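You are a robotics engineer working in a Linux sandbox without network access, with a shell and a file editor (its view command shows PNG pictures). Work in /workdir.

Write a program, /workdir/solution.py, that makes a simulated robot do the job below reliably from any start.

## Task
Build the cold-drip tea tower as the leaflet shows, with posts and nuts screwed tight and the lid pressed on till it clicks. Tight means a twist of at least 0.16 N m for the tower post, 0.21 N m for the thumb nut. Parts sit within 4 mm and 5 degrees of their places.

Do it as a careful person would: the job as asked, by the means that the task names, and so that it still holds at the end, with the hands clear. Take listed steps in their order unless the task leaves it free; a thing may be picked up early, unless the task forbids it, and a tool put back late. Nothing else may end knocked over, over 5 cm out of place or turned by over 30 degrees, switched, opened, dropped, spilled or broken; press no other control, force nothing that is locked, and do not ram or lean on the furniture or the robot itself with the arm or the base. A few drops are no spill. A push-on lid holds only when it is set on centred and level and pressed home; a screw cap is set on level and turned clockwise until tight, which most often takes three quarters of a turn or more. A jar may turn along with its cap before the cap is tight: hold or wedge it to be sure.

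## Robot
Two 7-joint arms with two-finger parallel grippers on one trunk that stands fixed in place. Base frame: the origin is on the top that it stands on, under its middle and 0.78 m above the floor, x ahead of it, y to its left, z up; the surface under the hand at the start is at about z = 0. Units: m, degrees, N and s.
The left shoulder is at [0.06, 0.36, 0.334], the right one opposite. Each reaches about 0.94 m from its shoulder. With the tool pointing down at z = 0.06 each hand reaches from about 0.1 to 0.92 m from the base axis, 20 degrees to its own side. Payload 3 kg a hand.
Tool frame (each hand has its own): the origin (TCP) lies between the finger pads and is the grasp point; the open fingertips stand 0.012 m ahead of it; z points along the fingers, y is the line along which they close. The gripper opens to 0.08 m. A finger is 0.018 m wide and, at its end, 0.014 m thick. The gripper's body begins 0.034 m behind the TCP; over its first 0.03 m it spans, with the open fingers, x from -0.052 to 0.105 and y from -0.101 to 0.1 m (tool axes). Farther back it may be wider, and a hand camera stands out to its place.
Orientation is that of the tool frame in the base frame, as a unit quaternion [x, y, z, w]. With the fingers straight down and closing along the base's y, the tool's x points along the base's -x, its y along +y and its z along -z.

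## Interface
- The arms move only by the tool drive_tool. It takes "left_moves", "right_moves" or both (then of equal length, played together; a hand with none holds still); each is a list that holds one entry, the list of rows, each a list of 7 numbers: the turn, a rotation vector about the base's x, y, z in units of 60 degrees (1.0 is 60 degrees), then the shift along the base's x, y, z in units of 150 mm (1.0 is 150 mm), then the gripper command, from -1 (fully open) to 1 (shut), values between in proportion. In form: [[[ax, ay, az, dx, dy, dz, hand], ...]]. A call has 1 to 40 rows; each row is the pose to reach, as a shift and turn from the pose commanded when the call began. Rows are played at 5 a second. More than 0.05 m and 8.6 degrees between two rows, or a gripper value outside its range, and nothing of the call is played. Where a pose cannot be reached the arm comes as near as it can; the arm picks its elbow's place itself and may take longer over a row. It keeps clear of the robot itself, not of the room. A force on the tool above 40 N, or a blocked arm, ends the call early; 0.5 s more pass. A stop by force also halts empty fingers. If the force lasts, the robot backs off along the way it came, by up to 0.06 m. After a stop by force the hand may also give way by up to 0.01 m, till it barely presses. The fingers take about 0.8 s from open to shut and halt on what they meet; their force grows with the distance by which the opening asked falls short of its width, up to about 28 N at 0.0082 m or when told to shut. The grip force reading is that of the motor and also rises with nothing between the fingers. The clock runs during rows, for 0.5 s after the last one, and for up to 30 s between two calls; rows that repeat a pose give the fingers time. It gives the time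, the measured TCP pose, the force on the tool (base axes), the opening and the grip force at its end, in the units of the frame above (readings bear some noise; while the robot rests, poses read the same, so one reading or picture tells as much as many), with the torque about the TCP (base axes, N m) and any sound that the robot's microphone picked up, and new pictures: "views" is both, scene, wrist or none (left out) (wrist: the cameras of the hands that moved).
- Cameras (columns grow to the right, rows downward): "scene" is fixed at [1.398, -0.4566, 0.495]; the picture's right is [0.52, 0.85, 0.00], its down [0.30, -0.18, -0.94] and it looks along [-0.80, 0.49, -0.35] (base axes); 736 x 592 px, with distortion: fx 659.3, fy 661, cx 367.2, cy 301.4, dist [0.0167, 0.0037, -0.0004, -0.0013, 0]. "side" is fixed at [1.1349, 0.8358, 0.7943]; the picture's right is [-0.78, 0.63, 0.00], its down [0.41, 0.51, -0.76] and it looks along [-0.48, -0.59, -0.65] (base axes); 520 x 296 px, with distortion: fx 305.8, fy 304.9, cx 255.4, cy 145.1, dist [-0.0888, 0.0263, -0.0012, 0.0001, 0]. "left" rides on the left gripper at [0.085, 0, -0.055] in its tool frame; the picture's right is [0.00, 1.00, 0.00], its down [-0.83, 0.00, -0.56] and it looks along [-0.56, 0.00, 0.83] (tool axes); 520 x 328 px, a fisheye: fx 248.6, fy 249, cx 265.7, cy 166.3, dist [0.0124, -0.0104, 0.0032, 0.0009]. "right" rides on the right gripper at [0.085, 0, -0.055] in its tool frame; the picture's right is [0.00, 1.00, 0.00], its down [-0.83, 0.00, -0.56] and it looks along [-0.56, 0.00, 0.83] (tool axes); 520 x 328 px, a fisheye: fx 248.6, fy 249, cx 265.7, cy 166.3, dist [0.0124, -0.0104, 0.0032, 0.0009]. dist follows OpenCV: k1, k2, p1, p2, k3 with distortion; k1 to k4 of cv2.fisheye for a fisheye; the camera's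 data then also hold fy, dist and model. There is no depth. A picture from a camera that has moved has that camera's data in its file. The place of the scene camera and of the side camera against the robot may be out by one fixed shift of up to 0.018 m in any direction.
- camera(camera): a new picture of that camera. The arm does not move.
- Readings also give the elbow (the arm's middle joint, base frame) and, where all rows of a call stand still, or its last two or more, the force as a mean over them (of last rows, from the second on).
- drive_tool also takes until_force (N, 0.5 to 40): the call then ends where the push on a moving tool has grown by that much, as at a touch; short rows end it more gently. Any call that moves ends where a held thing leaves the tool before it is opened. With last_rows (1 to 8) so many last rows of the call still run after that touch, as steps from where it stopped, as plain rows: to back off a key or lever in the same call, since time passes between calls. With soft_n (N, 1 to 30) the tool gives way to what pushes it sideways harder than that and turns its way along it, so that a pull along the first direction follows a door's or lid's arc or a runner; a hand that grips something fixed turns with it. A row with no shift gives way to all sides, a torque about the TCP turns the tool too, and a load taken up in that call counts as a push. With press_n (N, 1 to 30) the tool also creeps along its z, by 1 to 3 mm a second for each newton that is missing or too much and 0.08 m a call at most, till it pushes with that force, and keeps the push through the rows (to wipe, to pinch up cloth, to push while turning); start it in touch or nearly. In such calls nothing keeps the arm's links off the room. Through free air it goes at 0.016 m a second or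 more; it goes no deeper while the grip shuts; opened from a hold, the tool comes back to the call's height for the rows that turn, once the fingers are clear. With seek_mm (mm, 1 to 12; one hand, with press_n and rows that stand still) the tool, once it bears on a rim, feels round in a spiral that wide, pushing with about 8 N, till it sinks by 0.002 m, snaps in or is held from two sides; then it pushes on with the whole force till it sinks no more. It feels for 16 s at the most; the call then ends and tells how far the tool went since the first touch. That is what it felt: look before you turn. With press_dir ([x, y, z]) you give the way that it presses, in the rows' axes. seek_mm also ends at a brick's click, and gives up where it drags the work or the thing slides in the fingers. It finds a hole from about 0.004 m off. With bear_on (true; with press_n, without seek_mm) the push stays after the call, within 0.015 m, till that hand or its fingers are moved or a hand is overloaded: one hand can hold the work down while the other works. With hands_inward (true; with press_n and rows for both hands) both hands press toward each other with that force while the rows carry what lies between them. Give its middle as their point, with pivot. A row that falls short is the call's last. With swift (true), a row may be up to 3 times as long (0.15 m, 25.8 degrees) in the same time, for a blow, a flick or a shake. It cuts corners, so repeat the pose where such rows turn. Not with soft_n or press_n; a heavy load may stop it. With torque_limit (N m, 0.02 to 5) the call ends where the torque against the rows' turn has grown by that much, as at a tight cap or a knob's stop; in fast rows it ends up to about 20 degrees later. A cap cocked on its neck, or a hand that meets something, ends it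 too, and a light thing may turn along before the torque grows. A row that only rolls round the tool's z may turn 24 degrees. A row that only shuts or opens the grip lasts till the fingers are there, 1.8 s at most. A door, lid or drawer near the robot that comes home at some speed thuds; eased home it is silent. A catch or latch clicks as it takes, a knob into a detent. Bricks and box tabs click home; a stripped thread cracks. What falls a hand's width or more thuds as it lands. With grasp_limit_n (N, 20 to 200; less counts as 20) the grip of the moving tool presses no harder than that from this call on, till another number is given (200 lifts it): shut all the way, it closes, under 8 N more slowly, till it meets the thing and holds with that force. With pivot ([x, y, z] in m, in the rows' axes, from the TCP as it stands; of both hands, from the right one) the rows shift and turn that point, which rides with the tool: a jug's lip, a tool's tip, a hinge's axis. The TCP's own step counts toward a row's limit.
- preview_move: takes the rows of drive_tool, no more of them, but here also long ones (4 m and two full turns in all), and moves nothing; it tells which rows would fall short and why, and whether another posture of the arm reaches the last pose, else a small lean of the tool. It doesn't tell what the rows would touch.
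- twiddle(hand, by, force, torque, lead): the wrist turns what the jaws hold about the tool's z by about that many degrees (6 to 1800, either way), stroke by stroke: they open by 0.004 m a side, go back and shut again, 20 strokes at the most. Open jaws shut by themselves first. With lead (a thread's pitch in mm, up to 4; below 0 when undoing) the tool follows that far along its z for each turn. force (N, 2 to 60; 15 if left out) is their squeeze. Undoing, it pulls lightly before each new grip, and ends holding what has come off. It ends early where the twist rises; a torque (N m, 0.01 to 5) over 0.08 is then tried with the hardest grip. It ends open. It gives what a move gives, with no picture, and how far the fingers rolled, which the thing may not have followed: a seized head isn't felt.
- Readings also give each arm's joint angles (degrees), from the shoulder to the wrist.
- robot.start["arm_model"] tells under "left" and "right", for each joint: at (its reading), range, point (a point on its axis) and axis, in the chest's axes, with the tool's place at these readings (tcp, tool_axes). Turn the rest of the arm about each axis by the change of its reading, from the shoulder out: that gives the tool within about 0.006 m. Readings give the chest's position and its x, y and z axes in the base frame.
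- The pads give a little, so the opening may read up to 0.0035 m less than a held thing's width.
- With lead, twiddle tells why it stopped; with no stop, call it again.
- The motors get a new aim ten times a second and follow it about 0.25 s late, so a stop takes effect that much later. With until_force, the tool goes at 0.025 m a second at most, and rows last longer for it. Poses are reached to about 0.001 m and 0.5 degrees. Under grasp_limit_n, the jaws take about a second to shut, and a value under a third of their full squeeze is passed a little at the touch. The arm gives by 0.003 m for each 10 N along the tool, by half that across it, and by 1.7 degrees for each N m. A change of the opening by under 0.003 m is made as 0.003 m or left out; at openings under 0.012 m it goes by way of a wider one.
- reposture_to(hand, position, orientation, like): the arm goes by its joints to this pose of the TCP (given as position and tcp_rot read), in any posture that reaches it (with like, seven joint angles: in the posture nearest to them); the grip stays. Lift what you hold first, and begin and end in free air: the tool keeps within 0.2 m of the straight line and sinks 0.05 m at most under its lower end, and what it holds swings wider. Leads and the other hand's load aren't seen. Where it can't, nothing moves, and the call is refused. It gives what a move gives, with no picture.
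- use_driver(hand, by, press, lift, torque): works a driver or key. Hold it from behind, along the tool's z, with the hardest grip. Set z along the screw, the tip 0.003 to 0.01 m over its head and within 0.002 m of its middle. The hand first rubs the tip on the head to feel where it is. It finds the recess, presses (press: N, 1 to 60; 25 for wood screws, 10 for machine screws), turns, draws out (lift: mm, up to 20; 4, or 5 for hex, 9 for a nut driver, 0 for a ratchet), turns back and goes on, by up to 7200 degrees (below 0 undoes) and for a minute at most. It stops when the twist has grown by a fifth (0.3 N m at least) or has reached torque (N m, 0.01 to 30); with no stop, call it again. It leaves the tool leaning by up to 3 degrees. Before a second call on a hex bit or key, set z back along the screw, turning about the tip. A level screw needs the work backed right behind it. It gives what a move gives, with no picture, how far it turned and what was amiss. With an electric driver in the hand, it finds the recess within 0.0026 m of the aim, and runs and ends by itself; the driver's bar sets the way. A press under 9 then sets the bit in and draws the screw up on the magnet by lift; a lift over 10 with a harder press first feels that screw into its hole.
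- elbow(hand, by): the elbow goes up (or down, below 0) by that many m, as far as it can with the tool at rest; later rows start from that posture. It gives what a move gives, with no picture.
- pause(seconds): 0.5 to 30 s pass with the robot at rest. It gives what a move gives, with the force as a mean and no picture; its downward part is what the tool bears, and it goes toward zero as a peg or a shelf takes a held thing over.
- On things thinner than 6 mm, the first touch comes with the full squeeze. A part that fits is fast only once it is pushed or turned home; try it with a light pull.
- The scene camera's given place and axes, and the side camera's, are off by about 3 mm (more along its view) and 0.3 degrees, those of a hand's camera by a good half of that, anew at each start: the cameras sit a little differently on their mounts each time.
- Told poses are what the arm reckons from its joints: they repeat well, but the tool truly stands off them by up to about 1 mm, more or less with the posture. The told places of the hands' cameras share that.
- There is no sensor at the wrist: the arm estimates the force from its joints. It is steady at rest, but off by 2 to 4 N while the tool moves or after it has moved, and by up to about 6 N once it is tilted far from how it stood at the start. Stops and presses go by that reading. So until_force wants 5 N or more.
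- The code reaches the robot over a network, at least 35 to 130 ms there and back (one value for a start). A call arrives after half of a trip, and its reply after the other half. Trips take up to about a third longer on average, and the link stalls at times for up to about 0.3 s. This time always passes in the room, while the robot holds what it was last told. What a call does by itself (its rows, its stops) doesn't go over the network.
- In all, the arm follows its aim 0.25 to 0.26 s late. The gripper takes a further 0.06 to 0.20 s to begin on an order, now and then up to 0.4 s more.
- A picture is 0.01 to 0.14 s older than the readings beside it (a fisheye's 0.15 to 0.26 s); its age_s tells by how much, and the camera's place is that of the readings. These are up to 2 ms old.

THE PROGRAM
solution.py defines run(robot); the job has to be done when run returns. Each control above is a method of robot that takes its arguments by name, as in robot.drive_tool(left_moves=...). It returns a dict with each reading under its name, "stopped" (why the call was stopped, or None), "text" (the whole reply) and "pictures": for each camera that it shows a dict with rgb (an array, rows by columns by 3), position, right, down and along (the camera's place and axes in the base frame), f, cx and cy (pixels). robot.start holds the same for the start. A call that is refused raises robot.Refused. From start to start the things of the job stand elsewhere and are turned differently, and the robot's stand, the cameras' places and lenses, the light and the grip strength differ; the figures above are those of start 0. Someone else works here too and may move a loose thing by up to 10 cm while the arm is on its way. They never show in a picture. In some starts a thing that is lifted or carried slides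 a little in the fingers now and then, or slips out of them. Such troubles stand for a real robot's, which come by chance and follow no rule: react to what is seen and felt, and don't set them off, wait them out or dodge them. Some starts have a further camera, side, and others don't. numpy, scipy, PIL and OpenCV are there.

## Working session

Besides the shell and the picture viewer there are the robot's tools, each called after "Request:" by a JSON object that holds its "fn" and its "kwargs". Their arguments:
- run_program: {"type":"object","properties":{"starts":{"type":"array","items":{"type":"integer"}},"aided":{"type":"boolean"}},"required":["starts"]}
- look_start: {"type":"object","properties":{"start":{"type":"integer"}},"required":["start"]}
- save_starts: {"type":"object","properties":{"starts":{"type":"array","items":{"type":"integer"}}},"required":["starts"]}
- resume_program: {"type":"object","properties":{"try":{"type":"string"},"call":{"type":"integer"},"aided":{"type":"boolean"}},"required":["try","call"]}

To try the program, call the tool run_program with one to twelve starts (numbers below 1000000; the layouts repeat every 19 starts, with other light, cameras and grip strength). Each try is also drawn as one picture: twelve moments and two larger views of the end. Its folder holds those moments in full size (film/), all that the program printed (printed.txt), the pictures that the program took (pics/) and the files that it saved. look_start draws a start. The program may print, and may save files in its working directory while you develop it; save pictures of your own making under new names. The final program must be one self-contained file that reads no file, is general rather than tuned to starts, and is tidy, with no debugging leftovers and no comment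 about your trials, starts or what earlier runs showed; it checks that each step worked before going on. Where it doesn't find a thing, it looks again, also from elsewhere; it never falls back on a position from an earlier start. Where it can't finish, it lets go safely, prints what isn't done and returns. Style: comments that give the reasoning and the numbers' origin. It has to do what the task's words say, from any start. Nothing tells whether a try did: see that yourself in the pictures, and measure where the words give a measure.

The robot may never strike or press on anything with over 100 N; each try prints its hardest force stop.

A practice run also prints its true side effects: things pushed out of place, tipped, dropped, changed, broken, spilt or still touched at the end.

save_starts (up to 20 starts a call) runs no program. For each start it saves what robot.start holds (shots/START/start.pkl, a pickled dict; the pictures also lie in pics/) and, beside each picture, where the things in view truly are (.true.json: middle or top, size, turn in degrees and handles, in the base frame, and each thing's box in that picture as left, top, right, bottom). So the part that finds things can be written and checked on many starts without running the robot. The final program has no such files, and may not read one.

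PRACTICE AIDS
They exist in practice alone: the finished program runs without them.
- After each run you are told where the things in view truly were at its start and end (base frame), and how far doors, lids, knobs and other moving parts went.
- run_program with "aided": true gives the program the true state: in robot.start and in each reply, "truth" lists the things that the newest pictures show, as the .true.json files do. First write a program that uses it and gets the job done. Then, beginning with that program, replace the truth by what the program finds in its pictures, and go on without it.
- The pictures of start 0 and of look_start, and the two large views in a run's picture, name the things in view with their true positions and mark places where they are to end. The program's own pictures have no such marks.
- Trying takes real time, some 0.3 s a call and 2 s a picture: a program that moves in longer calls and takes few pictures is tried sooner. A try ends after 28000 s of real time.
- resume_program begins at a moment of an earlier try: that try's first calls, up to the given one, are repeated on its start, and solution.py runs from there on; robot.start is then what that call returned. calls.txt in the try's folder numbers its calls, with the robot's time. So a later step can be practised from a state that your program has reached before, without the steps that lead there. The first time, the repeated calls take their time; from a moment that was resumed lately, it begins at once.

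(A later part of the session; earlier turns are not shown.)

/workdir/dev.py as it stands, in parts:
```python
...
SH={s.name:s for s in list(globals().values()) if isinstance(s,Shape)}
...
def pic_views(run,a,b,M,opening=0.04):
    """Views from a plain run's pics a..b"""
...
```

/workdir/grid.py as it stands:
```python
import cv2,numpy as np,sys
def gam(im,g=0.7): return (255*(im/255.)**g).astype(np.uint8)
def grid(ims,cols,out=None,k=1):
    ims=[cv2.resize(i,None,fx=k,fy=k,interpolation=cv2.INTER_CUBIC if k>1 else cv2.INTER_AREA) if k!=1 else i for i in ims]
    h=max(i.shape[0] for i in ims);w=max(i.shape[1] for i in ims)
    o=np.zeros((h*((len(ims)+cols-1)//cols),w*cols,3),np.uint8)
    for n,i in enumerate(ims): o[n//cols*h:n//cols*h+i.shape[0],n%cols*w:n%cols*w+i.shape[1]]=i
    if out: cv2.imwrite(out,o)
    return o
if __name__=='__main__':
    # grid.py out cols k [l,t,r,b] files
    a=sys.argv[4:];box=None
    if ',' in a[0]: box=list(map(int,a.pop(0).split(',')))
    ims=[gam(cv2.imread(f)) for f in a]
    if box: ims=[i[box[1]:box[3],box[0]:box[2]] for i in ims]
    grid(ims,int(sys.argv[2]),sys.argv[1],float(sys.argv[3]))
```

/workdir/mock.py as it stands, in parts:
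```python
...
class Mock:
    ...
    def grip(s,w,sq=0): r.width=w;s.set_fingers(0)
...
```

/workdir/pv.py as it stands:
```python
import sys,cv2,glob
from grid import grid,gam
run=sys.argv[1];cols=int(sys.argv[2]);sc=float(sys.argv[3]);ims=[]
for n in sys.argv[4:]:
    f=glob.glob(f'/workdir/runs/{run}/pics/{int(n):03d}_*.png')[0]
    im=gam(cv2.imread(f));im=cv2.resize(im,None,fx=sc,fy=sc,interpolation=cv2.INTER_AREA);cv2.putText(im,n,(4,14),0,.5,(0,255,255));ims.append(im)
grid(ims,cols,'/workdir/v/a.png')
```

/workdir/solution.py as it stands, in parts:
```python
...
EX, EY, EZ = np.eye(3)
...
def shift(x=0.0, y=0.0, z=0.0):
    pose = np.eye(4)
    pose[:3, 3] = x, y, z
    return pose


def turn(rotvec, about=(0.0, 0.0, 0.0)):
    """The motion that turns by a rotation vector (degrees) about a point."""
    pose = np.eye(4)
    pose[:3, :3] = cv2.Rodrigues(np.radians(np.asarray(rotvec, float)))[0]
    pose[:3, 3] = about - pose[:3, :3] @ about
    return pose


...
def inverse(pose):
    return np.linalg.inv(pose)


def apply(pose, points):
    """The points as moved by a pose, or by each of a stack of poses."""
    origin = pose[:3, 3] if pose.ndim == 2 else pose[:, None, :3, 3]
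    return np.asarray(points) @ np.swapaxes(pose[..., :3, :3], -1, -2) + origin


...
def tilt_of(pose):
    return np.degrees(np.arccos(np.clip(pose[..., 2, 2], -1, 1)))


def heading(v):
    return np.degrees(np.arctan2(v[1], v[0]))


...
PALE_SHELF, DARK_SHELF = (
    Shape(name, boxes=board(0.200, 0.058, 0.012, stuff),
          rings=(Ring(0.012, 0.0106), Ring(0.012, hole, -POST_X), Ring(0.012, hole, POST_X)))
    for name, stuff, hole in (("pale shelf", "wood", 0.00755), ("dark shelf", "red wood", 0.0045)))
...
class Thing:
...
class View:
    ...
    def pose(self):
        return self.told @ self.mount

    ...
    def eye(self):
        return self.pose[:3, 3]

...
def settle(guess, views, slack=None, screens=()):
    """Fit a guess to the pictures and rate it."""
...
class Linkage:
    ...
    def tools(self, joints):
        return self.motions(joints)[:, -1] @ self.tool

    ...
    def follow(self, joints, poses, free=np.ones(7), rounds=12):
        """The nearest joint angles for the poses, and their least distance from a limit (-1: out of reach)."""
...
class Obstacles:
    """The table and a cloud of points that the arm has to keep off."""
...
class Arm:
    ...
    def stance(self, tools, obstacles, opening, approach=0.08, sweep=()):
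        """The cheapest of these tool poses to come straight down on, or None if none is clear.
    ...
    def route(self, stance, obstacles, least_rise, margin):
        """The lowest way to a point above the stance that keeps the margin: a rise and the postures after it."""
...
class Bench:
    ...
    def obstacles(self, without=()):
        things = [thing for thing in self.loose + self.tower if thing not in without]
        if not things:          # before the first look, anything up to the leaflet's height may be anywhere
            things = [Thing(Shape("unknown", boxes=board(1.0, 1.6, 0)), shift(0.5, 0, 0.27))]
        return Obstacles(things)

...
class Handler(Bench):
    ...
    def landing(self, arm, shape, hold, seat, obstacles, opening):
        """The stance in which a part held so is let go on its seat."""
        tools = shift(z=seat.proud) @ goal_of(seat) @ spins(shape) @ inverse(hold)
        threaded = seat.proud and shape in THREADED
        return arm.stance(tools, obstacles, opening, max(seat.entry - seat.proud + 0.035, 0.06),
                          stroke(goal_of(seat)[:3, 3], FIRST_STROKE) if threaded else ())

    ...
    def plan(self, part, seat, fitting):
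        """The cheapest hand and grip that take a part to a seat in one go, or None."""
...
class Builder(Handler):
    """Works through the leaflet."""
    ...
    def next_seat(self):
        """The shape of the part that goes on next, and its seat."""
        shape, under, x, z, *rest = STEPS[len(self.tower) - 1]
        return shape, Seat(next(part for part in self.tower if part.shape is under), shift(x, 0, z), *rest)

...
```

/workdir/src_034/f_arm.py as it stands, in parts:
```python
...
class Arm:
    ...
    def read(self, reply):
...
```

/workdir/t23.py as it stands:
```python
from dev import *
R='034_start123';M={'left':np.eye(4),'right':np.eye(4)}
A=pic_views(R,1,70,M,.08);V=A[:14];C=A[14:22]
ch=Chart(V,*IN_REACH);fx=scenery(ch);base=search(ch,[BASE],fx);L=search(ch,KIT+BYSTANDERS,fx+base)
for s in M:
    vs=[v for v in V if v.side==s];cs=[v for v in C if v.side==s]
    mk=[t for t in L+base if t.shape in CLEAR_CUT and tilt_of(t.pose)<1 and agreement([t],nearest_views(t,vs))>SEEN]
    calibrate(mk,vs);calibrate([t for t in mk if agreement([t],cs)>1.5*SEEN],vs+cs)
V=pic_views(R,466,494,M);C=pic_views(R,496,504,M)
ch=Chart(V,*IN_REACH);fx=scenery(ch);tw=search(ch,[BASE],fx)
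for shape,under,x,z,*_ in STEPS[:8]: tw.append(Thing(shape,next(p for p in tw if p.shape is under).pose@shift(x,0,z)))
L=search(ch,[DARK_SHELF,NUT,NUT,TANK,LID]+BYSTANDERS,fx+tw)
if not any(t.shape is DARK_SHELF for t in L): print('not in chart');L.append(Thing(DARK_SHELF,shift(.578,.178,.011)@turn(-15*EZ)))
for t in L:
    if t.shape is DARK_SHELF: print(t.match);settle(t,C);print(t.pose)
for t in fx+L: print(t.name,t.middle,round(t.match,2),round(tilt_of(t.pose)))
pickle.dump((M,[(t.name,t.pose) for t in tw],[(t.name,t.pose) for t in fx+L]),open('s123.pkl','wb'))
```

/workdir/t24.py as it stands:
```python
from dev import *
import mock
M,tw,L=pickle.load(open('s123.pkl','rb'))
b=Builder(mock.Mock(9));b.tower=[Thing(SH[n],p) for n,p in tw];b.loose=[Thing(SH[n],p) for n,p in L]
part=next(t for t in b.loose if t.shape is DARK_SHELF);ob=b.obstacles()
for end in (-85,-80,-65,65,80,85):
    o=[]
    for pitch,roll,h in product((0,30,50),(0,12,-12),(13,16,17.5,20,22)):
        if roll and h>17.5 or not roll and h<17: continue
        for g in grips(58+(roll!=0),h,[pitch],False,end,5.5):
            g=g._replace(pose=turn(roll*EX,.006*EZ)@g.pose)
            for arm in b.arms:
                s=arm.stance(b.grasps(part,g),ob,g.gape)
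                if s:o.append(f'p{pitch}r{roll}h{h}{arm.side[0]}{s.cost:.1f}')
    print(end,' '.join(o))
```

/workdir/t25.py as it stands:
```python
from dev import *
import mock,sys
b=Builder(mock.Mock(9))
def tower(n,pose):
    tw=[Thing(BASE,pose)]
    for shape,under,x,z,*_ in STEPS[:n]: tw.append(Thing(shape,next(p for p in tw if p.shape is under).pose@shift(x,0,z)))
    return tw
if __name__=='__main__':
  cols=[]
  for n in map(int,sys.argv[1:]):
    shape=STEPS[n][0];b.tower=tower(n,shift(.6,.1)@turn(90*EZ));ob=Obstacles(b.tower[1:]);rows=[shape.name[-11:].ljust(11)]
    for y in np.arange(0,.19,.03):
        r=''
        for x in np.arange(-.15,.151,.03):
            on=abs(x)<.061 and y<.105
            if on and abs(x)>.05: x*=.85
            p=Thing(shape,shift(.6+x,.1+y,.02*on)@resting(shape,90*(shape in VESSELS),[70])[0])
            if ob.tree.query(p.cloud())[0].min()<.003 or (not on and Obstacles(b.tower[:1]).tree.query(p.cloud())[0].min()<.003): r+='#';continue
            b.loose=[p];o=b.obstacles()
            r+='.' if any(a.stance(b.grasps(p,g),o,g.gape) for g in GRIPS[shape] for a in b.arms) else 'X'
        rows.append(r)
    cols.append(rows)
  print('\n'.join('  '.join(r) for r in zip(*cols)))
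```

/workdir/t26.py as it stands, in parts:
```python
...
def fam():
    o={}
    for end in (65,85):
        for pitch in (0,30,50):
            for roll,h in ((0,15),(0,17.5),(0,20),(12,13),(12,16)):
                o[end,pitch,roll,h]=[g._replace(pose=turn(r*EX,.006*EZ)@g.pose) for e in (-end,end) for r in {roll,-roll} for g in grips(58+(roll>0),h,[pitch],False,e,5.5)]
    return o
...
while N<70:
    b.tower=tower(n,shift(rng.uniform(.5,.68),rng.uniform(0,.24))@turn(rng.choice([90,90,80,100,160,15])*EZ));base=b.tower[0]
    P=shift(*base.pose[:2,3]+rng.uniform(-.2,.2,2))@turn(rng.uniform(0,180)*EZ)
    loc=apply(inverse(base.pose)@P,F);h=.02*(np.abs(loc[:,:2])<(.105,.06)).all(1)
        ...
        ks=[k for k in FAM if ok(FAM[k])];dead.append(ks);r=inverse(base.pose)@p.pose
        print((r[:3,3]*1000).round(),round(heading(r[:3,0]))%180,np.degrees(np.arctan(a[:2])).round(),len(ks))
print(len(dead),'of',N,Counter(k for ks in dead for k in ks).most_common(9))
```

Request:
{"fn": "run_program", "kwargs": {"starts": [135,136,137,138,139,140,141,142,143,144,145,146]}}

```text
start 135: the program ran to its end; ended at 1454 s after 759 calls; force stops 0; side effects: none; picture: runs/036_start135/film.png
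truly, at the start (base frame, m): tower base middle [0.651, 0.199, 0.017], turned 80.0 degrees; pale shelf middle [0.709, 0.554, 0.016], turned -78.0 degrees; dark shelf middle [0.575, 0.515, 0.018], turned 87.0 degrees; tea carafe middle [0.518, 0.112, 0.031], turned -98.0 degrees; steel funnel middle [0.698, -0.09, 0.014], turned 108.0 degrees; leaf chamber middle [0.692, -0.254, 0.036], turned 70.0 degrees; filter stone middle [0.676, -0.17, 0.019], turned 78.0 degrees; drip spreader middle [0.788, -0.185, 0.009], turned 1.0 degrees; water tank middle [0.565, 0.012, 0.06], turned 93.0 degrees; tower post middle [0.578, -0.202, 0.115], turned 93.0 degrees; thumb nut middle [0.704, 0.364, 0.008], turned -37.0 degrees; tower post middle [0.575, -0.147, 0.115], turned 93.0 degrees; thumb nut middle [0.765, 0.222, 0.008], turned 102.0 degrees; tank lid middle [0.678, -0.005, 0.016], turned -175.0 degrees; teapot lid middle [0.347, 0.281, 0.116], turned 150.0 degrees; dark teapot middle [0.35, 0.28, 0.053], turned 150.0 degrees
truly, at the end (base frame, m): tower base middle [0.65, 0.198, 0.017], turned 79.0 degrees; pale shelf middle [0.651, 0.199, 0.121], turned 79.0 degrees; dark shelf middle [0.651, 0.198, 0.221], turned 79.0 degrees; tea carafe middle [0.65, 0.199, 0.046], turned -138.0 degrees; steel funnel middle [0.65, 0.198, 0.075], turned 179.0 degrees; leaf chamber middle [0.652, 0.199, 0.141], turned 42.0 degrees; filter stone middle [0.65, 0.198, 0.15], turned 169.0 degrees; drip spreader middle [0.651, 0.2, 0.179], turned 56.0 degrees; water tank middle [0.65, 0.198, 0.253], turned 125.0 degrees; tower post middle [0.635, 0.12, 0.131], turned 155.0 degrees; thumb nut middle [0.635, 0.12, 0.235], turned 9.0 degrees; tower post middle [0.666, 0.277, 0.131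], turned 110.0 degrees; thumb nut middle [0.666, 0.277, 0.235], turned 29.0 degrees; tank lid middle [0.65, 0.198, 0.315], turned 156.0 degrees; tasting bowl middle [0.39, 0.64, 0.015], turned 90.0 degrees; tasting bowl middle [0.25, 0.55, 0.015], turned 90.0 degrees
The tea tower is built.

start 136: the program ran to its end; ended at 2050 s after 990 calls; force stops 0; side effects: none; picture: runs/036_start136/film.png
truly, at the start (base frame, m): tower base middle [0.663, 0.073, 0.017], turned 91.0 degrees; pale shelf middle [0.768, 0.495, 0.006], turned 68.0 degrees; dark shelf middle [0.607, 0.41, 0.018], turned 97.0 degrees; tea carafe middle [0.73, -0.079, 0.031], turned 89.0 degrees; steel funnel middle [0.797, 0.049, 0.014], turned -143.0 degrees; leaf chamber middle [0.742, -0.355, 0.036], turned -3.0 degrees; filter stone middle [0.77, -0.172, 0.019], turned 108.0 degrees; drip spreader middle [0.829, -0.291, 0.009], turned -121.0 degrees; water tank middle [0.524, -0.072, 0.052], turned -12.0 degrees; tower post middle [0.621, -0.349, 0.115], turned 85.0 degrees; thumb nut middle [0.724, 0.218, 0.008], turned -117.0 degrees; tower post middle [0.626, -0.294, 0.115], turned 85.0 degrees; thumb nut middle [0.647, 0.242, 0.008], turned 170.0 degrees; tank lid middle [0.819, -0.086, 0.016], turned -127.0 degrees; teapot lid middle [0.397, 0.181, 0.116], turned 150.0 degrees; dark teapot middle [0.4, 0.18, 0.053], turned 150.0 degrees
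truly, at the end (base frame, m): tower base middle [0.661, 0.073, 0.017], turned 91.0 degrees; pale shelf middle [0.66, 0.072, 0.121], turned 90.0 degrees; dark shelf middle [0.66, 0.072, 0.221], turned 91.0 degrees; tea carafe middle [0.661, 0.072, 0.046], turned 32.0 degrees; steel funnel middle [0.661, 0.073, 0.075], turned -96.0 degrees; leaf chamber middle [0.661, 0.073, 0.141], turned 9.0 degrees; filter stone middle [0.66, 0.072, 0.15], turned 60.0 degrees; drip spreader middle [0.66, 0.073, 0.179], turned 111.0 degrees; water tank middle [0.661, 0.073, 0.253], turned -97.0 degrees; tower post middle [0.662, -0.007, 0.131], turned -91.0 degrees; thumb nut middle [0.66, 0.152, 0.235], turned -44.0 degrees; tower post middle [0.66, 0.152, 0.131], turned 40.0 degrees; thumb nut middle [0.662, -0.007, 0.235], turned -164.0 degrees; tank lid middle [0.661, 0.073, 0.313], turned -22.0 degrees; tasting bowl middle [0.44, 0.54, 0.015], turned 90.0 degrees
Setback: the steel funnel has slipped out of the left hand.
Setback: the left hand met something beside the pale shelf.
Setback: the water tank has slipped out of the right hand.
The tea tower is built.

start 137: the program ran to its end; ended at 2375 s after 1122 calls; force stops 0; side effects: none; picture: runs/036_start137/film.png
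truly, at the start (base frame, m): tower base middle [0.672, 0.114, 0.017], turned 93.0 degrees; pale shelf middle [0.686, 0.283, 0.012], turned -175.0 degrees; dark shelf middle [0.623, 0.441, 0.017], turned -70.0 degrees; tea carafe middle [0.559, 0.016, 0.031], turned -84.0 degrees; steel funnel middle [0.795, -0.374, 0.014], turned 140.0 degrees; leaf chamber middle [0.708, -0.184, 0.027], turned -43.0 degrees; filter stone middle [0.782, 0.02, 0.019], turned 1.0 degrees; drip spreader middle [0.768, -0.082, 0.009], turned 147.0 degrees; water tank middle [0.518, -0.137, 0.036], turned 90.0 degrees; tower post middle [0.62, -0.31, 0.115], turned 90.0 degrees; thumb nut middle [0.849, -0.113, 0.008], turned -166.0 degrees; tower post middle [0.62, -0.255, 0.115], turned 90.0 degrees; thumb nut middle [0.806, 0.144, 0.008], turned -87.0 degrees; tank lid middle [0.78, -0.236, 0.016], turned -139.0 degrees; teapot lid middle [0.397, 0.182, 0.116], turned 150.0 degrees; dark teapot middle [0.4, 0.18, 0.053], turned 150.0 degrees
truly, at the end (base frame, m): tower base middle [0.67, 0.114, 0.017], turned 92.0 degrees; pale shelf middle [0.671, 0.114, 0.121], turned -88.0 degrees; dark shelf middle [0.671, 0.113, 0.221], turned -88.0 degrees; tea carafe middle [0.671, 0.113, 0.046], turned -122.0 degrees; steel funnel middle [0.672, 0.114, 0.075], turned -102.0 degrees; leaf chamber middle [0.671, 0.115, 0.141], turned 72.0 degrees; filter stone middle [0.671, 0.114, 0.15], turned 137.0 degrees; drip spreader middle [0.671, 0.115, 0.179], turned -57.0 degrees; water tank middle [0.672, 0.113, 0.253], turned -143.0 degrees; tower post middle [0.667, 0.193, 0.131], turned -38.0 degrees; thumb nut middle [0.673, 0.034, 0.235], turned -78.0 degrees; tower post middle [0.673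, 0.034, 0.131], turned -162.0 degrees; thumb nut middle [0.667, 0.193, 0.235], turned -20.0 degrees; tank lid middle [0.672, 0.113, 0.315], turned -97.0 degrees; tasting bowl middle [0.44, 0.54, 0.015], turned 90.0 degrees
Setback: the tank lid has slipped out of the right hand.
Setback: the tower post has slipped out of the right hand.
Setback: the left hand closed to 0.000 m on a part of 0.014 m.
Setback: the drip spreader has slipped out of the right hand.
The tea tower is built.

start 138: the program ran to its end; ended at 1501 s after 786 calls; force stops 0; side effects: none; picture: runs/036_start138/film.png
truly, at the start (base frame, m): tower base middle [0.634, 0.139, 0.017], turned 93.0 degrees; pale shelf middle [0.683, 0.44, 0.018], turned 58.0 degrees; dark shelf middle [0.606, 0.487, 0.018], turned 58.0 degrees; tea carafe middle [0.696, -0.049, 0.031], turned 7.0 degrees; steel funnel middle [0.707, -0.131, 0.014], turned 74.0 degrees; leaf chamber middle [0.473, 0.024, 0.036], turned 19.0 degrees; filter stone middle [0.656, -0.315, 0.019], turned -147.0 degrees; drip spreader middle [0.785, 0.103, 0.009], turned 122.0 degrees; water tank middle [0.565, -0.069, 0.06], turned 86.0 degrees; tower post middle [0.549, -0.283, 0.115], turned 86.0 degrees; thumb nut middle [0.592, 0.287, 0.008], turned 90.0 degrees; tower post middle [0.553, -0.228, 0.115], turned 86.0 degrees; thumb nut middle [0.799, 0.31, 0.008], turned -4.0 degrees; tank lid middle [0.768, -0.23, 0.016], turned -16.0 degrees; teapot lid middle [0.347, 0.231, 0.116], turned 150.0 degrees; dark teapot middle [0.35, 0.23, 0.053], turned 150.0 degrees
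truly, at the end (base frame, m): tower base middle [0.635, 0.138, 0.017], turned 92.0 degrees; pale shelf middle [0.634, 0.138, 0.121], turned -88.0 degrees; dark shelf middle [0.634, 0.137, 0.221], turned 92.0 degrees; tea carafe middle [0.635, 0.137, 0.046], turned -33.0 degrees; steel funnel middle [0.636, 0.139, 0.075], turned -43.0 degrees; leaf chamber middle [0.635, 0.138, 0.141], turned -15.0 degrees; filter stone middle [0.634, 0.138, 0.15], turned -38.0 degrees; drip spreader middle [0.635, 0.139, 0.179], turned -63.0 degrees; water tank middle [0.634, 0.137, 0.253], turned 110.0 degrees; tower post middle [0.632, 0.218, 0.131], turned 138.0 degrees; thumb nut middle [0.637, 0.058, 0.235], turned 98.0 degrees; tower post middle [0.637, 0.058, 0.131], turned -92.0 degrees; thumb nut middle [0.632, 0.218, 0.235], turned 20.0 degrees; tank lid middle [0.634, 0.137, 0.315], turned 87.0 degrees; tasting bowl middle [0.39, 0.59, 0.015], turned 90.0 degrees; tasting bowl middle [0.25, 0.5, 0.015], turned 90.0 degrees
The tea tower is built.

start 139: the program ran to its end; ended at 1422 s after 769 calls; force stops 0; side effects: none; picture: runs/036_start139/film.png
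truly, at the start (base frame, m): tower base middle [0.554, 0.209, 0.017], turned -91.0 degrees; pale shelf middle [0.745, 0.444, 0.017], turned -79.0 degrees; dark shelf middle [0.586, 0.453, 0.018], turned 50.0 degrees; tea carafe middle [0.716, 0.199, 0.031], turned -152.0 degrees; steel funnel middle [0.666, -0.241, 0.014], turned 69.0 degrees; leaf chamber middle [0.561, -0.079, 0.048], turned 94.0 degrees; filter stone middle [0.693, -0.089, 0.019], turned 63.0 degrees; drip spreader middle [0.755, 0.037, 0.009], turned -162.0 degrees; water tank middle [0.668, 0.047, 0.052], turned -94.0 degrees; tower post middle [0.571, -0.203, 0.115], turned 94.0 degrees; thumb nut middle [0.799, 0.17, 0.008], turned -13.0 degrees; tower post middle [0.567, -0.149, 0.115], turned 94.0 degrees; thumb nut middle [0.694, 0.293, 0.008], turned 88.0 degrees; tank lid middle [0.786, -0.135, 0.016], turned 48.0 degrees; teapot lid middle [0.347, 0.332, 0.116], turned 150.0 degrees; leaflet middle [0.394, -0.176, 0.133], turned 92.0 degrees
truly, at the end (base frame, m): tower base middle [0.561, 0.204, 0.017], turned -96.0 degrees; pale shelf middle [0.561, 0.204, 0.121], turned -96.0 degrees; dark shelf middle [0.561, 0.204, 0.221], turned 83.0 degrees; tea carafe middle [0.56, 0.204, 0.046], turned 121.0 degrees; steel funnel middle [0.561, 0.205, 0.075], turned 161.0 degrees; leaf chamber middle [0.561, 0.204, 0.141], turned 78.0 degrees; filter stone middle [0.561, 0.205, 0.15], turned 146.0 degrees; drip spreader middle [0.561, 0.204, 0.179], turned -150.0 degrees; water tank middle [0.561, 0.204, 0.253], turned 176.0 degrees; tower post middle [0.57, 0.284, 0.131], turned -49.0 degrees; thumb nut middle [0.552, 0.125, 0.235], turned 120.0 degrees; tower post middle [0.552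, 0.125, 0.131], turned -171.0 degrees; thumb nut middle [0.57, 0.283, 0.235], turned 76.0 degrees; tank lid middle [0.561, 0.204, 0.313], turned -25.0 degrees; tasting bowl middle [0.39, 0.69, 0.015], turned 90.0 degrees; tasting bowl middle [0.43, 0.54, 0.015], turned 90.0 degrees
The tea tower is built.

start 140: the program ran to its end; ended at 1441 s after 741 calls; force stops 0; side effects: none; picture: runs/036_start140/film.png
truly, at the start (base frame, m): tower base middle [0.6, 0.172, 0.017], turned 88.0 degrees; pale shelf middle [0.663, 0.522, 0.018], turned 102.0 degrees; dark shelf middle [0.585, 0.481, 0.018], turned 97.0 degrees; tea carafe middle [0.57, -0.307, 0.031], turned -108.0 degrees; steel funnel middle [0.435, 0.086, 0.014], turned -102.0 degrees; leaf chamber middle [0.736, -0.121, 0.036], turned 89.0 degrees; filter stone middle [0.726, -0.011, 0.019], turned -21.0 degrees; drip spreader middle [0.807, 0.007, 0.009], turned -18.0 degrees; water tank middle [0.738, 0.276, 0.052], turned -40.0 degrees; tower post middle [0.55, -0.202, 0.115], turned 85.0 degrees; thumb nut middle [0.636, 0.329, 0.008], turned 157.0 degrees; tower post middle [0.554, -0.148, 0.115], turned 85.0 degrees; thumb nut middle [0.706, 0.098, 0.008], turned -42.0 degrees; tank lid middle [0.782, -0.239, 0.016], turned 165.0 degrees; teapot lid middle [0.347, 0.282, 0.116], turned 150.0 degrees; dark teapot middle [0.35, 0.28, 0.053], turned 150.0 degrees
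truly, at the end (base frame, m): tower base middle [0.612, 0.159, 0.017], turned 78.0 degrees; pale shelf middle [0.612, 0.159, 0.121], turned -102.0 degrees; dark shelf middle [0.611, 0.159, 0.221], turned 78.0 degrees; tea carafe middle [0.612, 0.158, 0.046], turned 62.0 degrees; steel funnel middle [0.612, 0.158, 0.075], turned -112.0 degrees; leaf chamber middle [0.612, 0.16, 0.141], turned 47.0 degrees; filter stone middle [0.612, 0.16, 0.15], turned 49.0 degrees; drip spreader middle [0.612, 0.161, 0.179], turned 60.0 degrees; water tank middle [0.612, 0.159, 0.253], turned 173.0 degrees; tower post middle [0.595, 0.081, 0.131], turned -34.0 degrees; thumb nut middle [0.595, 0.081, 0.235], turned 166.0 degrees; tower post middle [0.629, 0.237, 0.131], turned 59.0 degrees; thumb nut middle [0.629, 0.237, 0.235], turned -26.0 degrees; tank lid middle [0.612, 0.159, 0.313], turned -6.0 degrees; tasting bowl middle [0.39, 0.64, 0.015], turned 90.0 degrees; tasting bowl middle [0.25, 0.55, 0.015], turned 90.0 degrees
The tea tower is built.

start 141: the program ran to its end; ended at 1530 s after 795 calls; force stops 0; side effects: none; picture: runs/036_start141/film.png
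truly, at the start (base frame, m): tower base middle [0.495, 0.066, 0.017], turned -100.0 degrees; pale shelf middle [0.556, 0.396, 0.018], turned 99.0 degrees; dark shelf middle [0.441, 0.415, 0.018], turned -98.0 degrees; tea carafe middle [0.635, 0.081, 0.031], turned -154.0 degrees; steel funnel middle [0.581, -0.147, 0.014], turned 88.0 degrees; leaf chamber middle [0.563, -0.354, 0.036], turned 29.0 degrees; filter stone middle [0.613, -0.246, 0.019], turned 91.0 degrees; drip spreader middle [0.688, -0.063, 0.009], turned -59.0 degrees; water tank middle [0.361, -0.115, 0.03], turned 90.0 degrees; tower post middle [0.47, -0.31, 0.115], turned 90.0 degrees; thumb nut middle [0.663, 0.216, 0.008], turned -173.0 degrees; tower post middle [0.47, -0.255, 0.115], turned 90.0 degrees; thumb nut middle [0.436, 0.223, 0.008], turned 23.0 degrees; tank lid middle [0.668, -0.343, 0.016], turned 167.0 degrees; teapot lid middle [0.247, 0.181, 0.116], turned 150.0 degrees; linen napkin middle [0.594, -0.552, 0.016], its own corners [[0.579, -0.573, 0.001], [0.607, -0.482, 0.001], [0.553, -0.459, 0.024], [0.545, -0.682, 0.002]], 30% lying open
truly, at the end (base frame, m): tower base middle [0.497, 0.062, 0.017], turned -104.0 degrees; pale shelf middle [0.497, 0.062, 0.121], turned 76.0 degrees; dark shelf middle [0.497, 0.062, 0.221], turned -104.0 degrees; tea carafe middle [0.497, 0.062, 0.046], turned -60.0 degrees; steel funnel middle [0.498, 0.062, 0.075], turned -148.0 degrees; leaf chamber middle [0.496, 0.063, 0.141], turned -14.0 degrees; filter stone middle [0.496, 0.064, 0.15], turned -26.0 degrees; drip spreader middle [0.497, 0.064, 0.179], turned -62.0 degrees; water tank middle [0.498, 0.062, 0.253], turned 143.0 degrees; tower post middle [0.517, 0.139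, 0.131], turned 43.0 degrees; thumb nut middle [0.477, -0.016, 0.235], turned 143.0 degrees; tower post middle [0.477, -0.016, 0.131], turned 4.0 degrees; thumb nut middle [0.517, 0.139, 0.235], turned 18.0 degrees; tank lid middle [0.498, 0.062, 0.313], turned -176.0 degrees; tasting bowl middle [0.29, 0.54, 0.015], turned 90.0 degrees
Setback: the tank lid is not where it was.
The tea tower is built.

start 142: the program ran to its end; ended at 1410 s after 643 calls; force stops 0; side effects: none; picture: runs/036_start142/film.png
truly, at the start (base frame, m): tower base middle [0.531, 0.103, 0.017], turned 160.0 degrees; pale shelf middle [0.625, 0.397, 0.018], turned 73.0 degrees; dark shelf middle [0.509, 0.513, 0.013], turned 66.0 degrees; tea carafe middle [0.537, -0.065, 0.031], turned 86.0 degrees; steel funnel middle [0.611, -0.229, 0.014], turned 54.0 degrees; leaf chamber middle [0.447, -0.162, 0.048], turned 91.0 degrees; filter stone middle [0.635, -0.365, 0.019], turned 97.0 degrees; drip spreader middle [0.68, -0.09, 0.009], turned -40.0 degrees; water tank middle [0.445, -0.072, 0.06], turned 91.0 degrees; tower post middle [0.45, -0.287, 0.115], turned 91.0 degrees; thumb nut middle [0.541, 0.235, 0.008], turned 101.0 degrees; tower post middle [0.449, -0.232, 0.115], turned 91.0 degrees; thumb nut middle [0.695, 0.187, 0.008], turned 1.0 degrees; tank lid middle [0.716, -0.202, 0.016], turned 58.0 degrees; teapot lid middle [0.247, 0.181, 0.116], turned 150.0 degrees; dark teapot middle [0.25, 0.18, 0.053], turned 150.0 degrees
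truly, at the end (base frame, m): tower base middle [0.53, 0.101, 0.017], turned 159.0 degrees; pale shelf middle [0.53, 0.101, 0.121], turned -21.0 degrees; dark shelf middle [0.565, 0.183, 0.024], turned -26.0 degrees; tea carafe middle [0.531, 0.101, 0.046], turned 91.0 degrees; steel funnel middle [0.53, 0.101, 0.075], turned 13.0 degrees; leaf chamber middle [0.53, 0.102, 0.141], turned 156.0 degrees; filter stone middle [0.53, 0.102, 0.15], turned 175.0 degrees; drip spreader middle [0.53, 0.103, 0.179], turned 2.0 degrees; water tank middle [0.445, -0.072, 0.06], turned 91.0 degrees; tower post middle [0.605, 0.073, 0.131], turned -135.0 degrees; thumb nut middle [0.543, 0.236, 0.008], turned 90.0 degrees; tower post middle [0.455, 0.13, 0.131], turned -144.0 degrees; thumb nut middle [0.695, 0.187, 0.008], turned 1.0 degrees; tank lid middle [0.716, -0.202, 0.016], turned 58.0 degrees; tasting bowl middle [0.29, 0.54, 0.015], turned 90.0 degrees
Setback: the drip spreader has slipped out of the right hand.
Setback: the left hand met something beside the dark shelf.
Setback: the dark shelf has slipped out of the left hand.
Setback: no hand can get the dark shelf to its place.
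Setback: no hand can get the dark shelf to its place.
Setback: no hand can get the dark shelf to its place.
Setback: no hand can get the dark shelf to its place.
Not done: fit the dark shelf, fit the thumb nut, fit the thumb nut, fit the water tank, fit the tank lid.

start 143: the program ran to its end; ended at 1354 s after 737 calls; force stops 0; side effects: none; picture: runs/036_start143/film.png
truly, at the start (base frame, m): tower base middle [0.572, 0.062, 0.017], turned -165.0 degrees; pale shelf middle [0.642, 0.406, 0.018], turned -85.0 degrees; dark shelf middle [0.521, 0.478, 0.015], turned -73.0 degrees; tea carafe middle [0.627, -0.1, 0.031], turned 116.0 degrees; steel funnel middle [0.688, -0.218, 0.014], turned -174.0 degrees; leaf chamber middle [0.592, -0.251, 0.036], turned -133.0 degrees; filter stone middle [0.654, -0.426, 0.019], turned 142.0 degrees; drip spreader middle [0.738, 0.017, 0.009], turned -81.0 degrees; water tank middle [0.529, -0.406, 0.052], turned 178.0 degrees; tower post middle [0.524, -0.303, 0.115], turned 96.0 degrees; thumb nut middle [0.749, 0.089, 0.008], turned -51.0 degrees; tower post middle [0.518, -0.248, 0.115], turned 96.0 degrees; thumb nut middle [0.721, 0.231, 0.008], turned 7.0 degrees; tank lid middle [0.704, -0.318, 0.016], turned -160.0 degrees; shelf rest middle [0.6, 0.37, 0.006], turned 90.0 degrees; linen napkin middle [0.644, -0.552, 0.016], its own corners [[0.629, -0.573, 0.001], [0.657, -0.482, 0.001], [0.603, -0.459, 0.024], [0.595, -0.682, 0.002]], 30% lying open
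truly, at the end (base frame, m): tower base middle [0.573, 0.061, 0.017], turned -166.0 degrees; pale shelf middle [0.574, 0.061, 0.121], turned -166.0 degrees; dark shelf middle [0.572, 0.061, 0.221], turned -166.0 degrees; tea carafe middle [0.573, 0.06, 0.046], turned -144.0 degrees; steel funnel middle [0.574, 0.06, 0.075], turned 73.0 degrees; leaf chamber middle [0.573, 0.061, 0.141], turned -95.0 degrees; filter stone middle [0.572, 0.06, 0.15], turned 165.0 degrees; drip spreader middle [0.574, 0.061, 0.179], turned 154.0 degrees; water tank middle [0.572, 0.061, 0.253], turned -110.0 degrees; tower post middle [0.65, 0.08, 0.131], turned 28.0 degrees; thumb nut middle [0.65, 0.08, 0.235], turned 86.0 degrees; tower post middle [0.495, 0.042, 0.131], turned 97.0 degrees; thumb nut middle [0.495, 0.042, 0.235], turned 147.0 degrees; tank lid middle [0.572, 0.061, 0.315], turned 41.0 degrees; tasting bowl middle [0.34, 0.54, 0.015], turned 90.0 degrees
The tea tower is built.

start 144: the program ran to its end; ended at 1330 s after 712 calls; force stops 0; side effects: none; picture: runs/036_start144/film.png
truly, at the start (base frame, m): tower base middle [0.528, 0.136, 0.017], turned 84.0 degrees; pale shelf middle [0.629, 0.423, 0.017], turned -106.0 degrees; dark shelf middle [0.494, 0.489, 0.014], turned -79.0 degrees; tea carafe middle [0.597, -0.104, 0.031], turned 109.0 degrees; steel funnel middle [0.553, -0.224, 0.014], turned 107.0 degrees; leaf chamber middle [0.445, -0.187, 0.048], turned 92.0 degrees; filter stone middle [0.625, -0.367, 0.019], turned 147.0 degrees; drip spreader middle [0.661, -0.244, 0.009], turned 127.0 degrees; water tank middle [0.393, 0.006, 0.052], turned -173.0 degrees; tower post middle [0.448, -0.312, 0.115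], turned 92.0 degrees; thumb nut middle [0.527, -0.134, 0.008], turned -79.0 degrees; tower post middle [0.447, -0.257, 0.115], turned 92.0 degrees; thumb nut middle [0.658, 0.217, 0.008], turned 131.0 degrees; tank lid middle [0.654, 0.001, 0.016], turned 45.0 degrees; linen napkin middle [0.594, -0.552, 0.016], its own corners [[0.579, -0.573, 0.001], [0.607, -0.482, 0.001], [0.553, -0.459, 0.024], [0.545, -0.682, 0.002]], 30% lying open; teapot lid middle [0.247, 0.181, 0.116], turned 150.0 degrees
truly, at the end (base frame, m): tower base middle [0.533, 0.135, 0.017], turned 78.0 degrees; pale shelf middle [0.533, 0.135, 0.121], turned -102.0 degrees; dark shelf middle [0.532, 0.135, 0.221], turned 78.0 degrees; tea carafe middle [0.533, 0.135, 0.046], turned 35.0 degrees; steel funnel middle [0.533, 0.135, 0.075], turned 33.0 degrees; leaf chamber middle [0.534, 0.135, 0.141], turned 179.0 degrees; filter stone middle [0.533, 0.135, 0.15], turned -111.0 degrees; drip spreader middle [0.534, 0.135, 0.179], turned 123.0 degrees; water tank middle [0.533, 0.135, 0.253], turned -10.0 degrees; tower post middle [0.549, 0.213, 0.131], turned 162.0 degrees; thumb nut middle [0.516, 0.057, 0.235], turned 44.0 degrees; tower post middle [0.516, 0.057, 0.131], turned -173.0 degrees; thumb nut middle [0.549, 0.213, 0.235], turned 156.0 degrees; tank lid middle [0.533, 0.135, 0.313], turned 61.0 degrees; tasting bowl middle [0.29, 0.54, 0.015], turned 90.0 degrees
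The tea tower is built.

start 145: the program ran to its end; ended at 1944 s after 972 calls; force stops 0; side effects: none; picture: runs/036_start145/film.png
truly, at the start (base frame, m): tower base middle [0.605, 0.115, 0.017], turned 92.0 degrees; pale shelf middle [0.638, 0.372, 0.018], turned 99.0 degrees; dark shelf middle [0.549, 0.358, 0.018], turned 99.0 degrees; tea carafe middle [0.378, -0.017, 0.031], turned 58.0 degrees; steel funnel middle [0.676, -0.318, 0.014], turned 124.0 degrees; leaf chamber middle [0.611, -0.35, 0.027], turned 64.0 degrees; filter stone middle [0.453, -0.432, 0.019], turned 87.0 degrees; drip spreader middle [0.706, -0.198, 0.009], turned -111.0 degrees; water tank middle [0.638, -0.108, 0.033], turned 133.0 degrees; tower post middle [0.498, -0.311, 0.115], turned 83.0 degrees; thumb nut middle [0.736, -0.022, 0.008], turned 33.0 degrees; tower post middle [0.504, -0.256, 0.115], turned 83.0 degrees; thumb nut middle [0.732, 0.368, 0.008], turned 48.0 degrees; tank lid middle [0.711, -0.101, 0.016], turned 174.0 degrees; parts block middle [0.51, -0.202, 0.017], turned 83.0 degrees; shelf rest middle [0.594, 0.365, 0.006], turned 99.0 degrees
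truly, at the end (base frame, m): tower base middle [0.605, 0.116, 0.017], turned 91.0 degrees; pale shelf middle [0.605, 0.116, 0.121], turned 91.0 degrees; dark shelf middle [0.605, 0.115, 0.221], turned 91.0 degrees; tea carafe middle [0.606, 0.116, 0.046], turned 157.0 degrees; steel funnel middle [0.606, 0.116, 0.075], turned 125.0 degrees; leaf chamber middle [0.606, 0.117, 0.141], turned 41.0 degrees; filter stone middle [0.606, 0.117, 0.15], turned -46.0 degrees; drip spreader middle [0.606, 0.117, 0.179], turned 146.0 degrees; water tank middle [0.606, 0.116, 0.253], turned 166.0 degrees; tower post middle [0.604, 0.196, 0.131], turned -105.0 degrees; thumb nut middle [0.604, 0.196, 0.235], turned -76.0 degrees; tower post middle [0.607, 0.036, 0.131], turned -23.0 degrees; thumb nut middle [0.607, 0.036, 0.235], turned 70.0 degrees; tank lid middle [0.606, 0.116, 0.313], turned -37.0 degrees; tasting bowl middle [0.34, 0.54, 0.015], turned 90.0 degrees
Setback: the tower post has slipped out of the right hand.
Setback: the drip spreader has slipped out of the right hand.
Setback: the tank lid has slipped out of the right hand.
Setback: the tank lid has slipped out of the right hand.
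The tea tower is built.

start 146: the program ran to its end; ended at 2337 s after 1119 calls; force stops 0; side effects: none; picture: runs/036_start146/film.png
truly, at the start (base frame, m): tower base middle [0.662, 0.253, 0.017], turned -101.0 degrees; pale shelf middle [0.701, 0.563, 0.018], turned -77.0 degrees; dark shelf middle [0.587, 0.511, 0.016], turned -93.0 degrees; tea carafe middle [0.788, 0.02, 0.031], turned 125.0 degrees; steel funnel middle [0.761, -0.09, 0.014], turned 125.0 degrees; leaf chamber middle [0.608, -0.294, 0.036], turned -81.0 degrees; filter stone middle [0.732, -0.212, 0.019], turned 48.0 degrees; drip spreader middle [0.521, 0.11, 0.009], turned 32.0 degrees; water tank middle [0.641, 0.023, 0.06], turned 90.0 degrees; tower post middle [0.64, -0.192, 0.115], turned 90.0 degrees; thumb nut middle [0.636, 0.104, 0.008], turned 169.0 degrees; tower post middle [0.64, -0.137, 0.115], turned 90.0 degrees; thumb nut middle [0.777, 0.134, 0.008], turned -149.0 degrees; tank lid middle [0.81, -0.207, 0.016], turned 173.0 degrees; teapot lid middle [0.397, 0.281, 0.116], turned 150.0 degrees; dark teapot middle [0.4, 0.28, 0.053], turned 150.0 degrees
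truly, at the end (base frame, m): tower base middle [0.656, 0.253, 0.017], turned -103.0 degrees; pale shelf middle [0.656, 0.253, 0.121], turned 77.0 degrees; dark shelf middle [0.656, 0.252, 0.221], turned 77.0 degrees; tea carafe middle [0.656, 0.253, 0.046], turned 158.0 degrees; steel funnel middle [0.655, 0.253, 0.075], turned 86.0 degrees; leaf chamber middle [0.656, 0.254, 0.141], turned 130.0 degrees; filter stone middle [0.656, 0.254, 0.15], turned -164.0 degrees; drip spreader middle [0.655, 0.255, 0.179], turned -84.0 degrees; water tank middle [0.656, 0.253, 0.253], turned 154.0 degrees; tower post middle [0.674, 0.33, 0.131], turned 168.0 degrees; thumb nut middle [0.638, 0.175, 0.235], turned -109.0 degrees; tower post middle [0.638, 0.175, 0.131], turned -45.0 degrees; thumb nut middle [0.674, 0.33, 0.235], turned 30.0 degrees; tank lid middle [0.656, 0.253, 0.313], turned 131.0 degrees; tasting bowl middle [0.44, 0.64, 0.015], turned 90.0 degrees; tasting bowl middle [0.3, 0.55, 0.015], turned 90.0 degrees
Setback: the pale shelf cannot be set down as it sits in the fingers.
Setback: the pale shelf has slipped out of the left hand.
Setback: the dark shelf has slipped out of the left hand.
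Setback: the left hand met something beside the dark shelf.
Setback: the left hand met something beside the dark shelf.
The tea tower is built.
```

```bash
cd /workdir
cat > t27.py <<'E'
from dev import *
import mock
M,tw,L=pickle.load(open('s123.pkl','rb'))
r=mock.Mock(9);b=Builder(r);b.tower=[Thing(SH[n],p) for n,p in tw];b.loose=[Thing(SH[n],p) for n,p in L]
part=next(t for t in b.loose if t.shape is DARK_SHELF)
part.pose=shift(.509,.513,.007)@turn(66*EZ);settle(part,pic_views('034_start123',451,453,M,.076));print(part.middle,tilt_of(part.pose),part.match)
shape,seat=b.next_seat();plan=b.plan(part,seat,True);arm=plan.arm;print(arm.side,plan.grip.pose[:3,3],tilt_of(plan.grip.pose))
arm.tool=shift(z=.06)@plan.stance.tool;arm.joints=arm.linkage.follow(plan.stance.joints,arm.tool[None])[0][0];arm.opening=.057
arm.load,arm.hold=part,inverse(plan.grip.pose);ob=b.obstacles([part])
st=b.landing(arm,shape,shift(z=.002)@arm.hold,seat,ob,.067);rise,post=arm.route(st,ob,seat.entry+.03,.025);print('rise',rise,len(post))
q=arm.linkage.follow(arm.joints,shift(z=rise)@arm.tool[None])[0][0];print(q.round(),[p.round() for p in post]);T=Obstacles(b.tower)
for p in post:
    for t in arm.linkage.tools(np.linspace(q,p,11)):
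        P=t@arm.hold;print(t[:3,3].round(3),'yaw',round(heading(P[:3,0])),'gap mm',round(T.tree.query(apply(P,shape.cloud))[0].min()*1000))
    q=p
M0={'left':np.eye(4),'right':np.eye(4)}
print('; '.join(f"{v.n}{v.side[0]} {','.join('%.0f'%x for x in v.tool[:3,3]*1000)}" for v in pic_views('036_start142',470,580,M0) if v.tool[2,3]<.15 and v.side=='left'))
E
python t27.py
```

```text
[0.5083 0.5124 0.0127] 13.408527786223745 0.8666677867336353
left [ 0.     -0.0015  0.0128] 168.00000000000003
rise 0.16 1
[-16.  -6.  -3. 141.   1.  44.  46.] [array([ 33.,   2.,   0., 123., -14.,  58.,  19.])]
[0.508 0.512 0.24 ] yaw 66 gap mm 275
[0.526 0.475 0.244] yaw 57 gap mm 246
[0.54  0.436 0.248] yaw 48 gap mm 214
[0.551 0.395 0.253] yaw 39 gap mm 183
[0.559 0.354 0.257] yaw 30 gap mm 152
[0.563 0.311 0.262] yaw 21 gap mm 121
[0.563 0.268 0.266] yaw 13 gap mm 90
[0.559 0.224 0.271] yaw 4 gap mm 61
[0.552 0.181 0.276] yaw -4 gap mm 37
[0.541 0.138 0.28 ] yaw -13 gap mm 27
[0.526 0.096 0.285] yaw -21 gap mm 32
497l 508,513,100; 499l 509,513,44; 536l 506,514,104; 538l 506,513,44; 544l 505,514,84
```

```bash
cd /workdir; ls runs/036_start142/pics | grep png | sort -n | sed 's/\.png//; s/_right/R/; s/_left/L/' | awk '{n=$0+0; if(n>=544&&n<=625) printf "%s ",$0}'
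```

```text
544L 547L 549L 555R 557R 559R 561R 563R 565R 567R 570L 572L 575L 577L 579L 581L 583L 585L 588L 590L 595L 601R 603R 605R 607R 609R 612R 614R 617L 619L 621L 623L 625L 
```

```bash
cd /workdir && python pv.py 036_start142 3 0.8 544 547 549 588 590 595; sed "s/034_start123/036_start142/; s/466,494/555,583/; s/496,504/585,595/; s/s123/s142/; s/shift(.578,.178,.011)@turn(-15/shift(.565,.183,.018)@turn(-26/" t23.py > t28.py; python t28.py | grep -v "bowl\|tea\|beaker\|leaflet\|block\|tank"; sed "s/s123/s142/; s/(0,30,50)/(30,45,60,75)/; s/(-85,-80,-65,65,80,85)/(-90,-80,80,90)/; s/(13,16,17.5,20,22)/(15,17.5,20,22)/" t24.py > t29.py; python t29.py
```

```text
0.7004735314763654
[[-0.9009 -0.4332  0.0262  0.5637]
 [ 0.4339 -0.8981  0.0714  0.1824]
 [-0.0074  0.0757  0.9971  0.0173]
 [ 0.      0.      0.      1.    ]]
thumb nut [0.6941 0.1873 0.0075] 0.76 0
dark shelf [0.5639 0.1828 0.0232] 0.7 4
thumb nut [0.5427 0.2363 0.0075] 0.58 0
-90 
-80 
80 
90 p45r0h17.5l8.3 p45r0h20l6.9 p45r0h22l7.0
```

View /workdir/v/a.png

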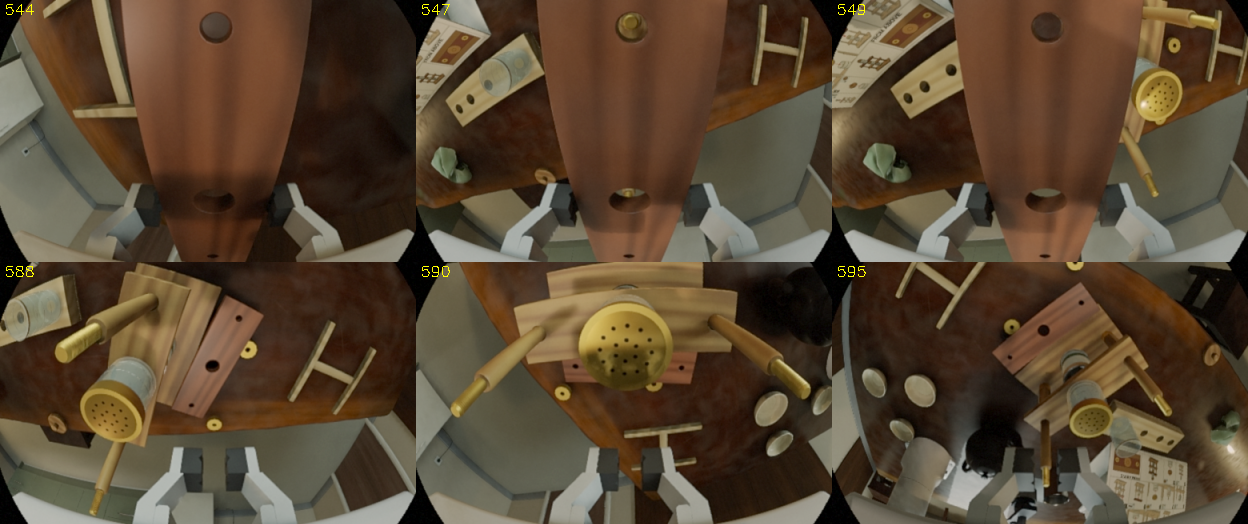

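```bash
cd /workdir; python - <<'E'
s=open('t26.py').read()
s=s.replace('for end in (65,85)','for end in (90,)').replace('for pitch in (0,30,50)','for pitch in (35,45,55)').replace('((0,15),(0,17.5),(0,20),(12,13),(12,16))','((0,20),(0,22),(12,15))')
s=s.replace("P=shift(*base.pose[:2,3]+rng.uniform(-.2,.2,2))@turn(rng.uniform(0,180)*EZ)","P=base.pose@shift(rng.uniform(-.03,.03),rng.choice([-1,1])*rng.uniform(.06,.14))@turn(rng.uniform(-15,15)*EZ)")
s=s.replace("N<70","N<36").replace("rng.uniform(.5,.68)","rng.uniform(.5,.64)").replace("        print((r","        if not ks: print((r")
open('t30.py','w').write(s)
E
(timeout 280 python t30.py 4 > a.txt & timeout 280 python t30.py 8 > b.txt; wait); cat a.txt b.txt | tr '\n' ';'
```

```text
[  9. -90.   0.] 0 [-0. -0.] 0;[ -8. -83.  11.] 179 [-0. 21.] 0;3 of 36 [((90, 35, 12, 15), 1), ((90, 45, 12, 15), 1), ((90, 55, 12, 15), 1)];[-5. 80. 12.] 3 [ -1. -20.] 0;[-10. -68.  16.] 176 [-2. 25.] 0;[  23. -108.    0.] 5 [-0. -0.] 0;[-19. -87.  13.] 170 [-3. 15.] 0;[-11.  85.  13.] 8 [ -2. -16.] 0;[ -3. -73.  14.] 178 [-0. 26.] 0;[   1. -117.    0.] 15 [-0. -0.] 0;[-20. -62.  19.] 168 [-5. 21.] 0;[13. 65. 18.] 167 [  5. -19.] 0;[ 13. -63.  19.] 174 [-3. 24.] 0;23 of 36 [((90, 45, 0, 22), 9), ((90, 55, 0, 20), 9), ((90, 55, 0, 22), 8), ((90, 45, 0, 20), 7), ((90, 35, 0, 22), 6), ((90, 35, 0, 20), 4)];
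```

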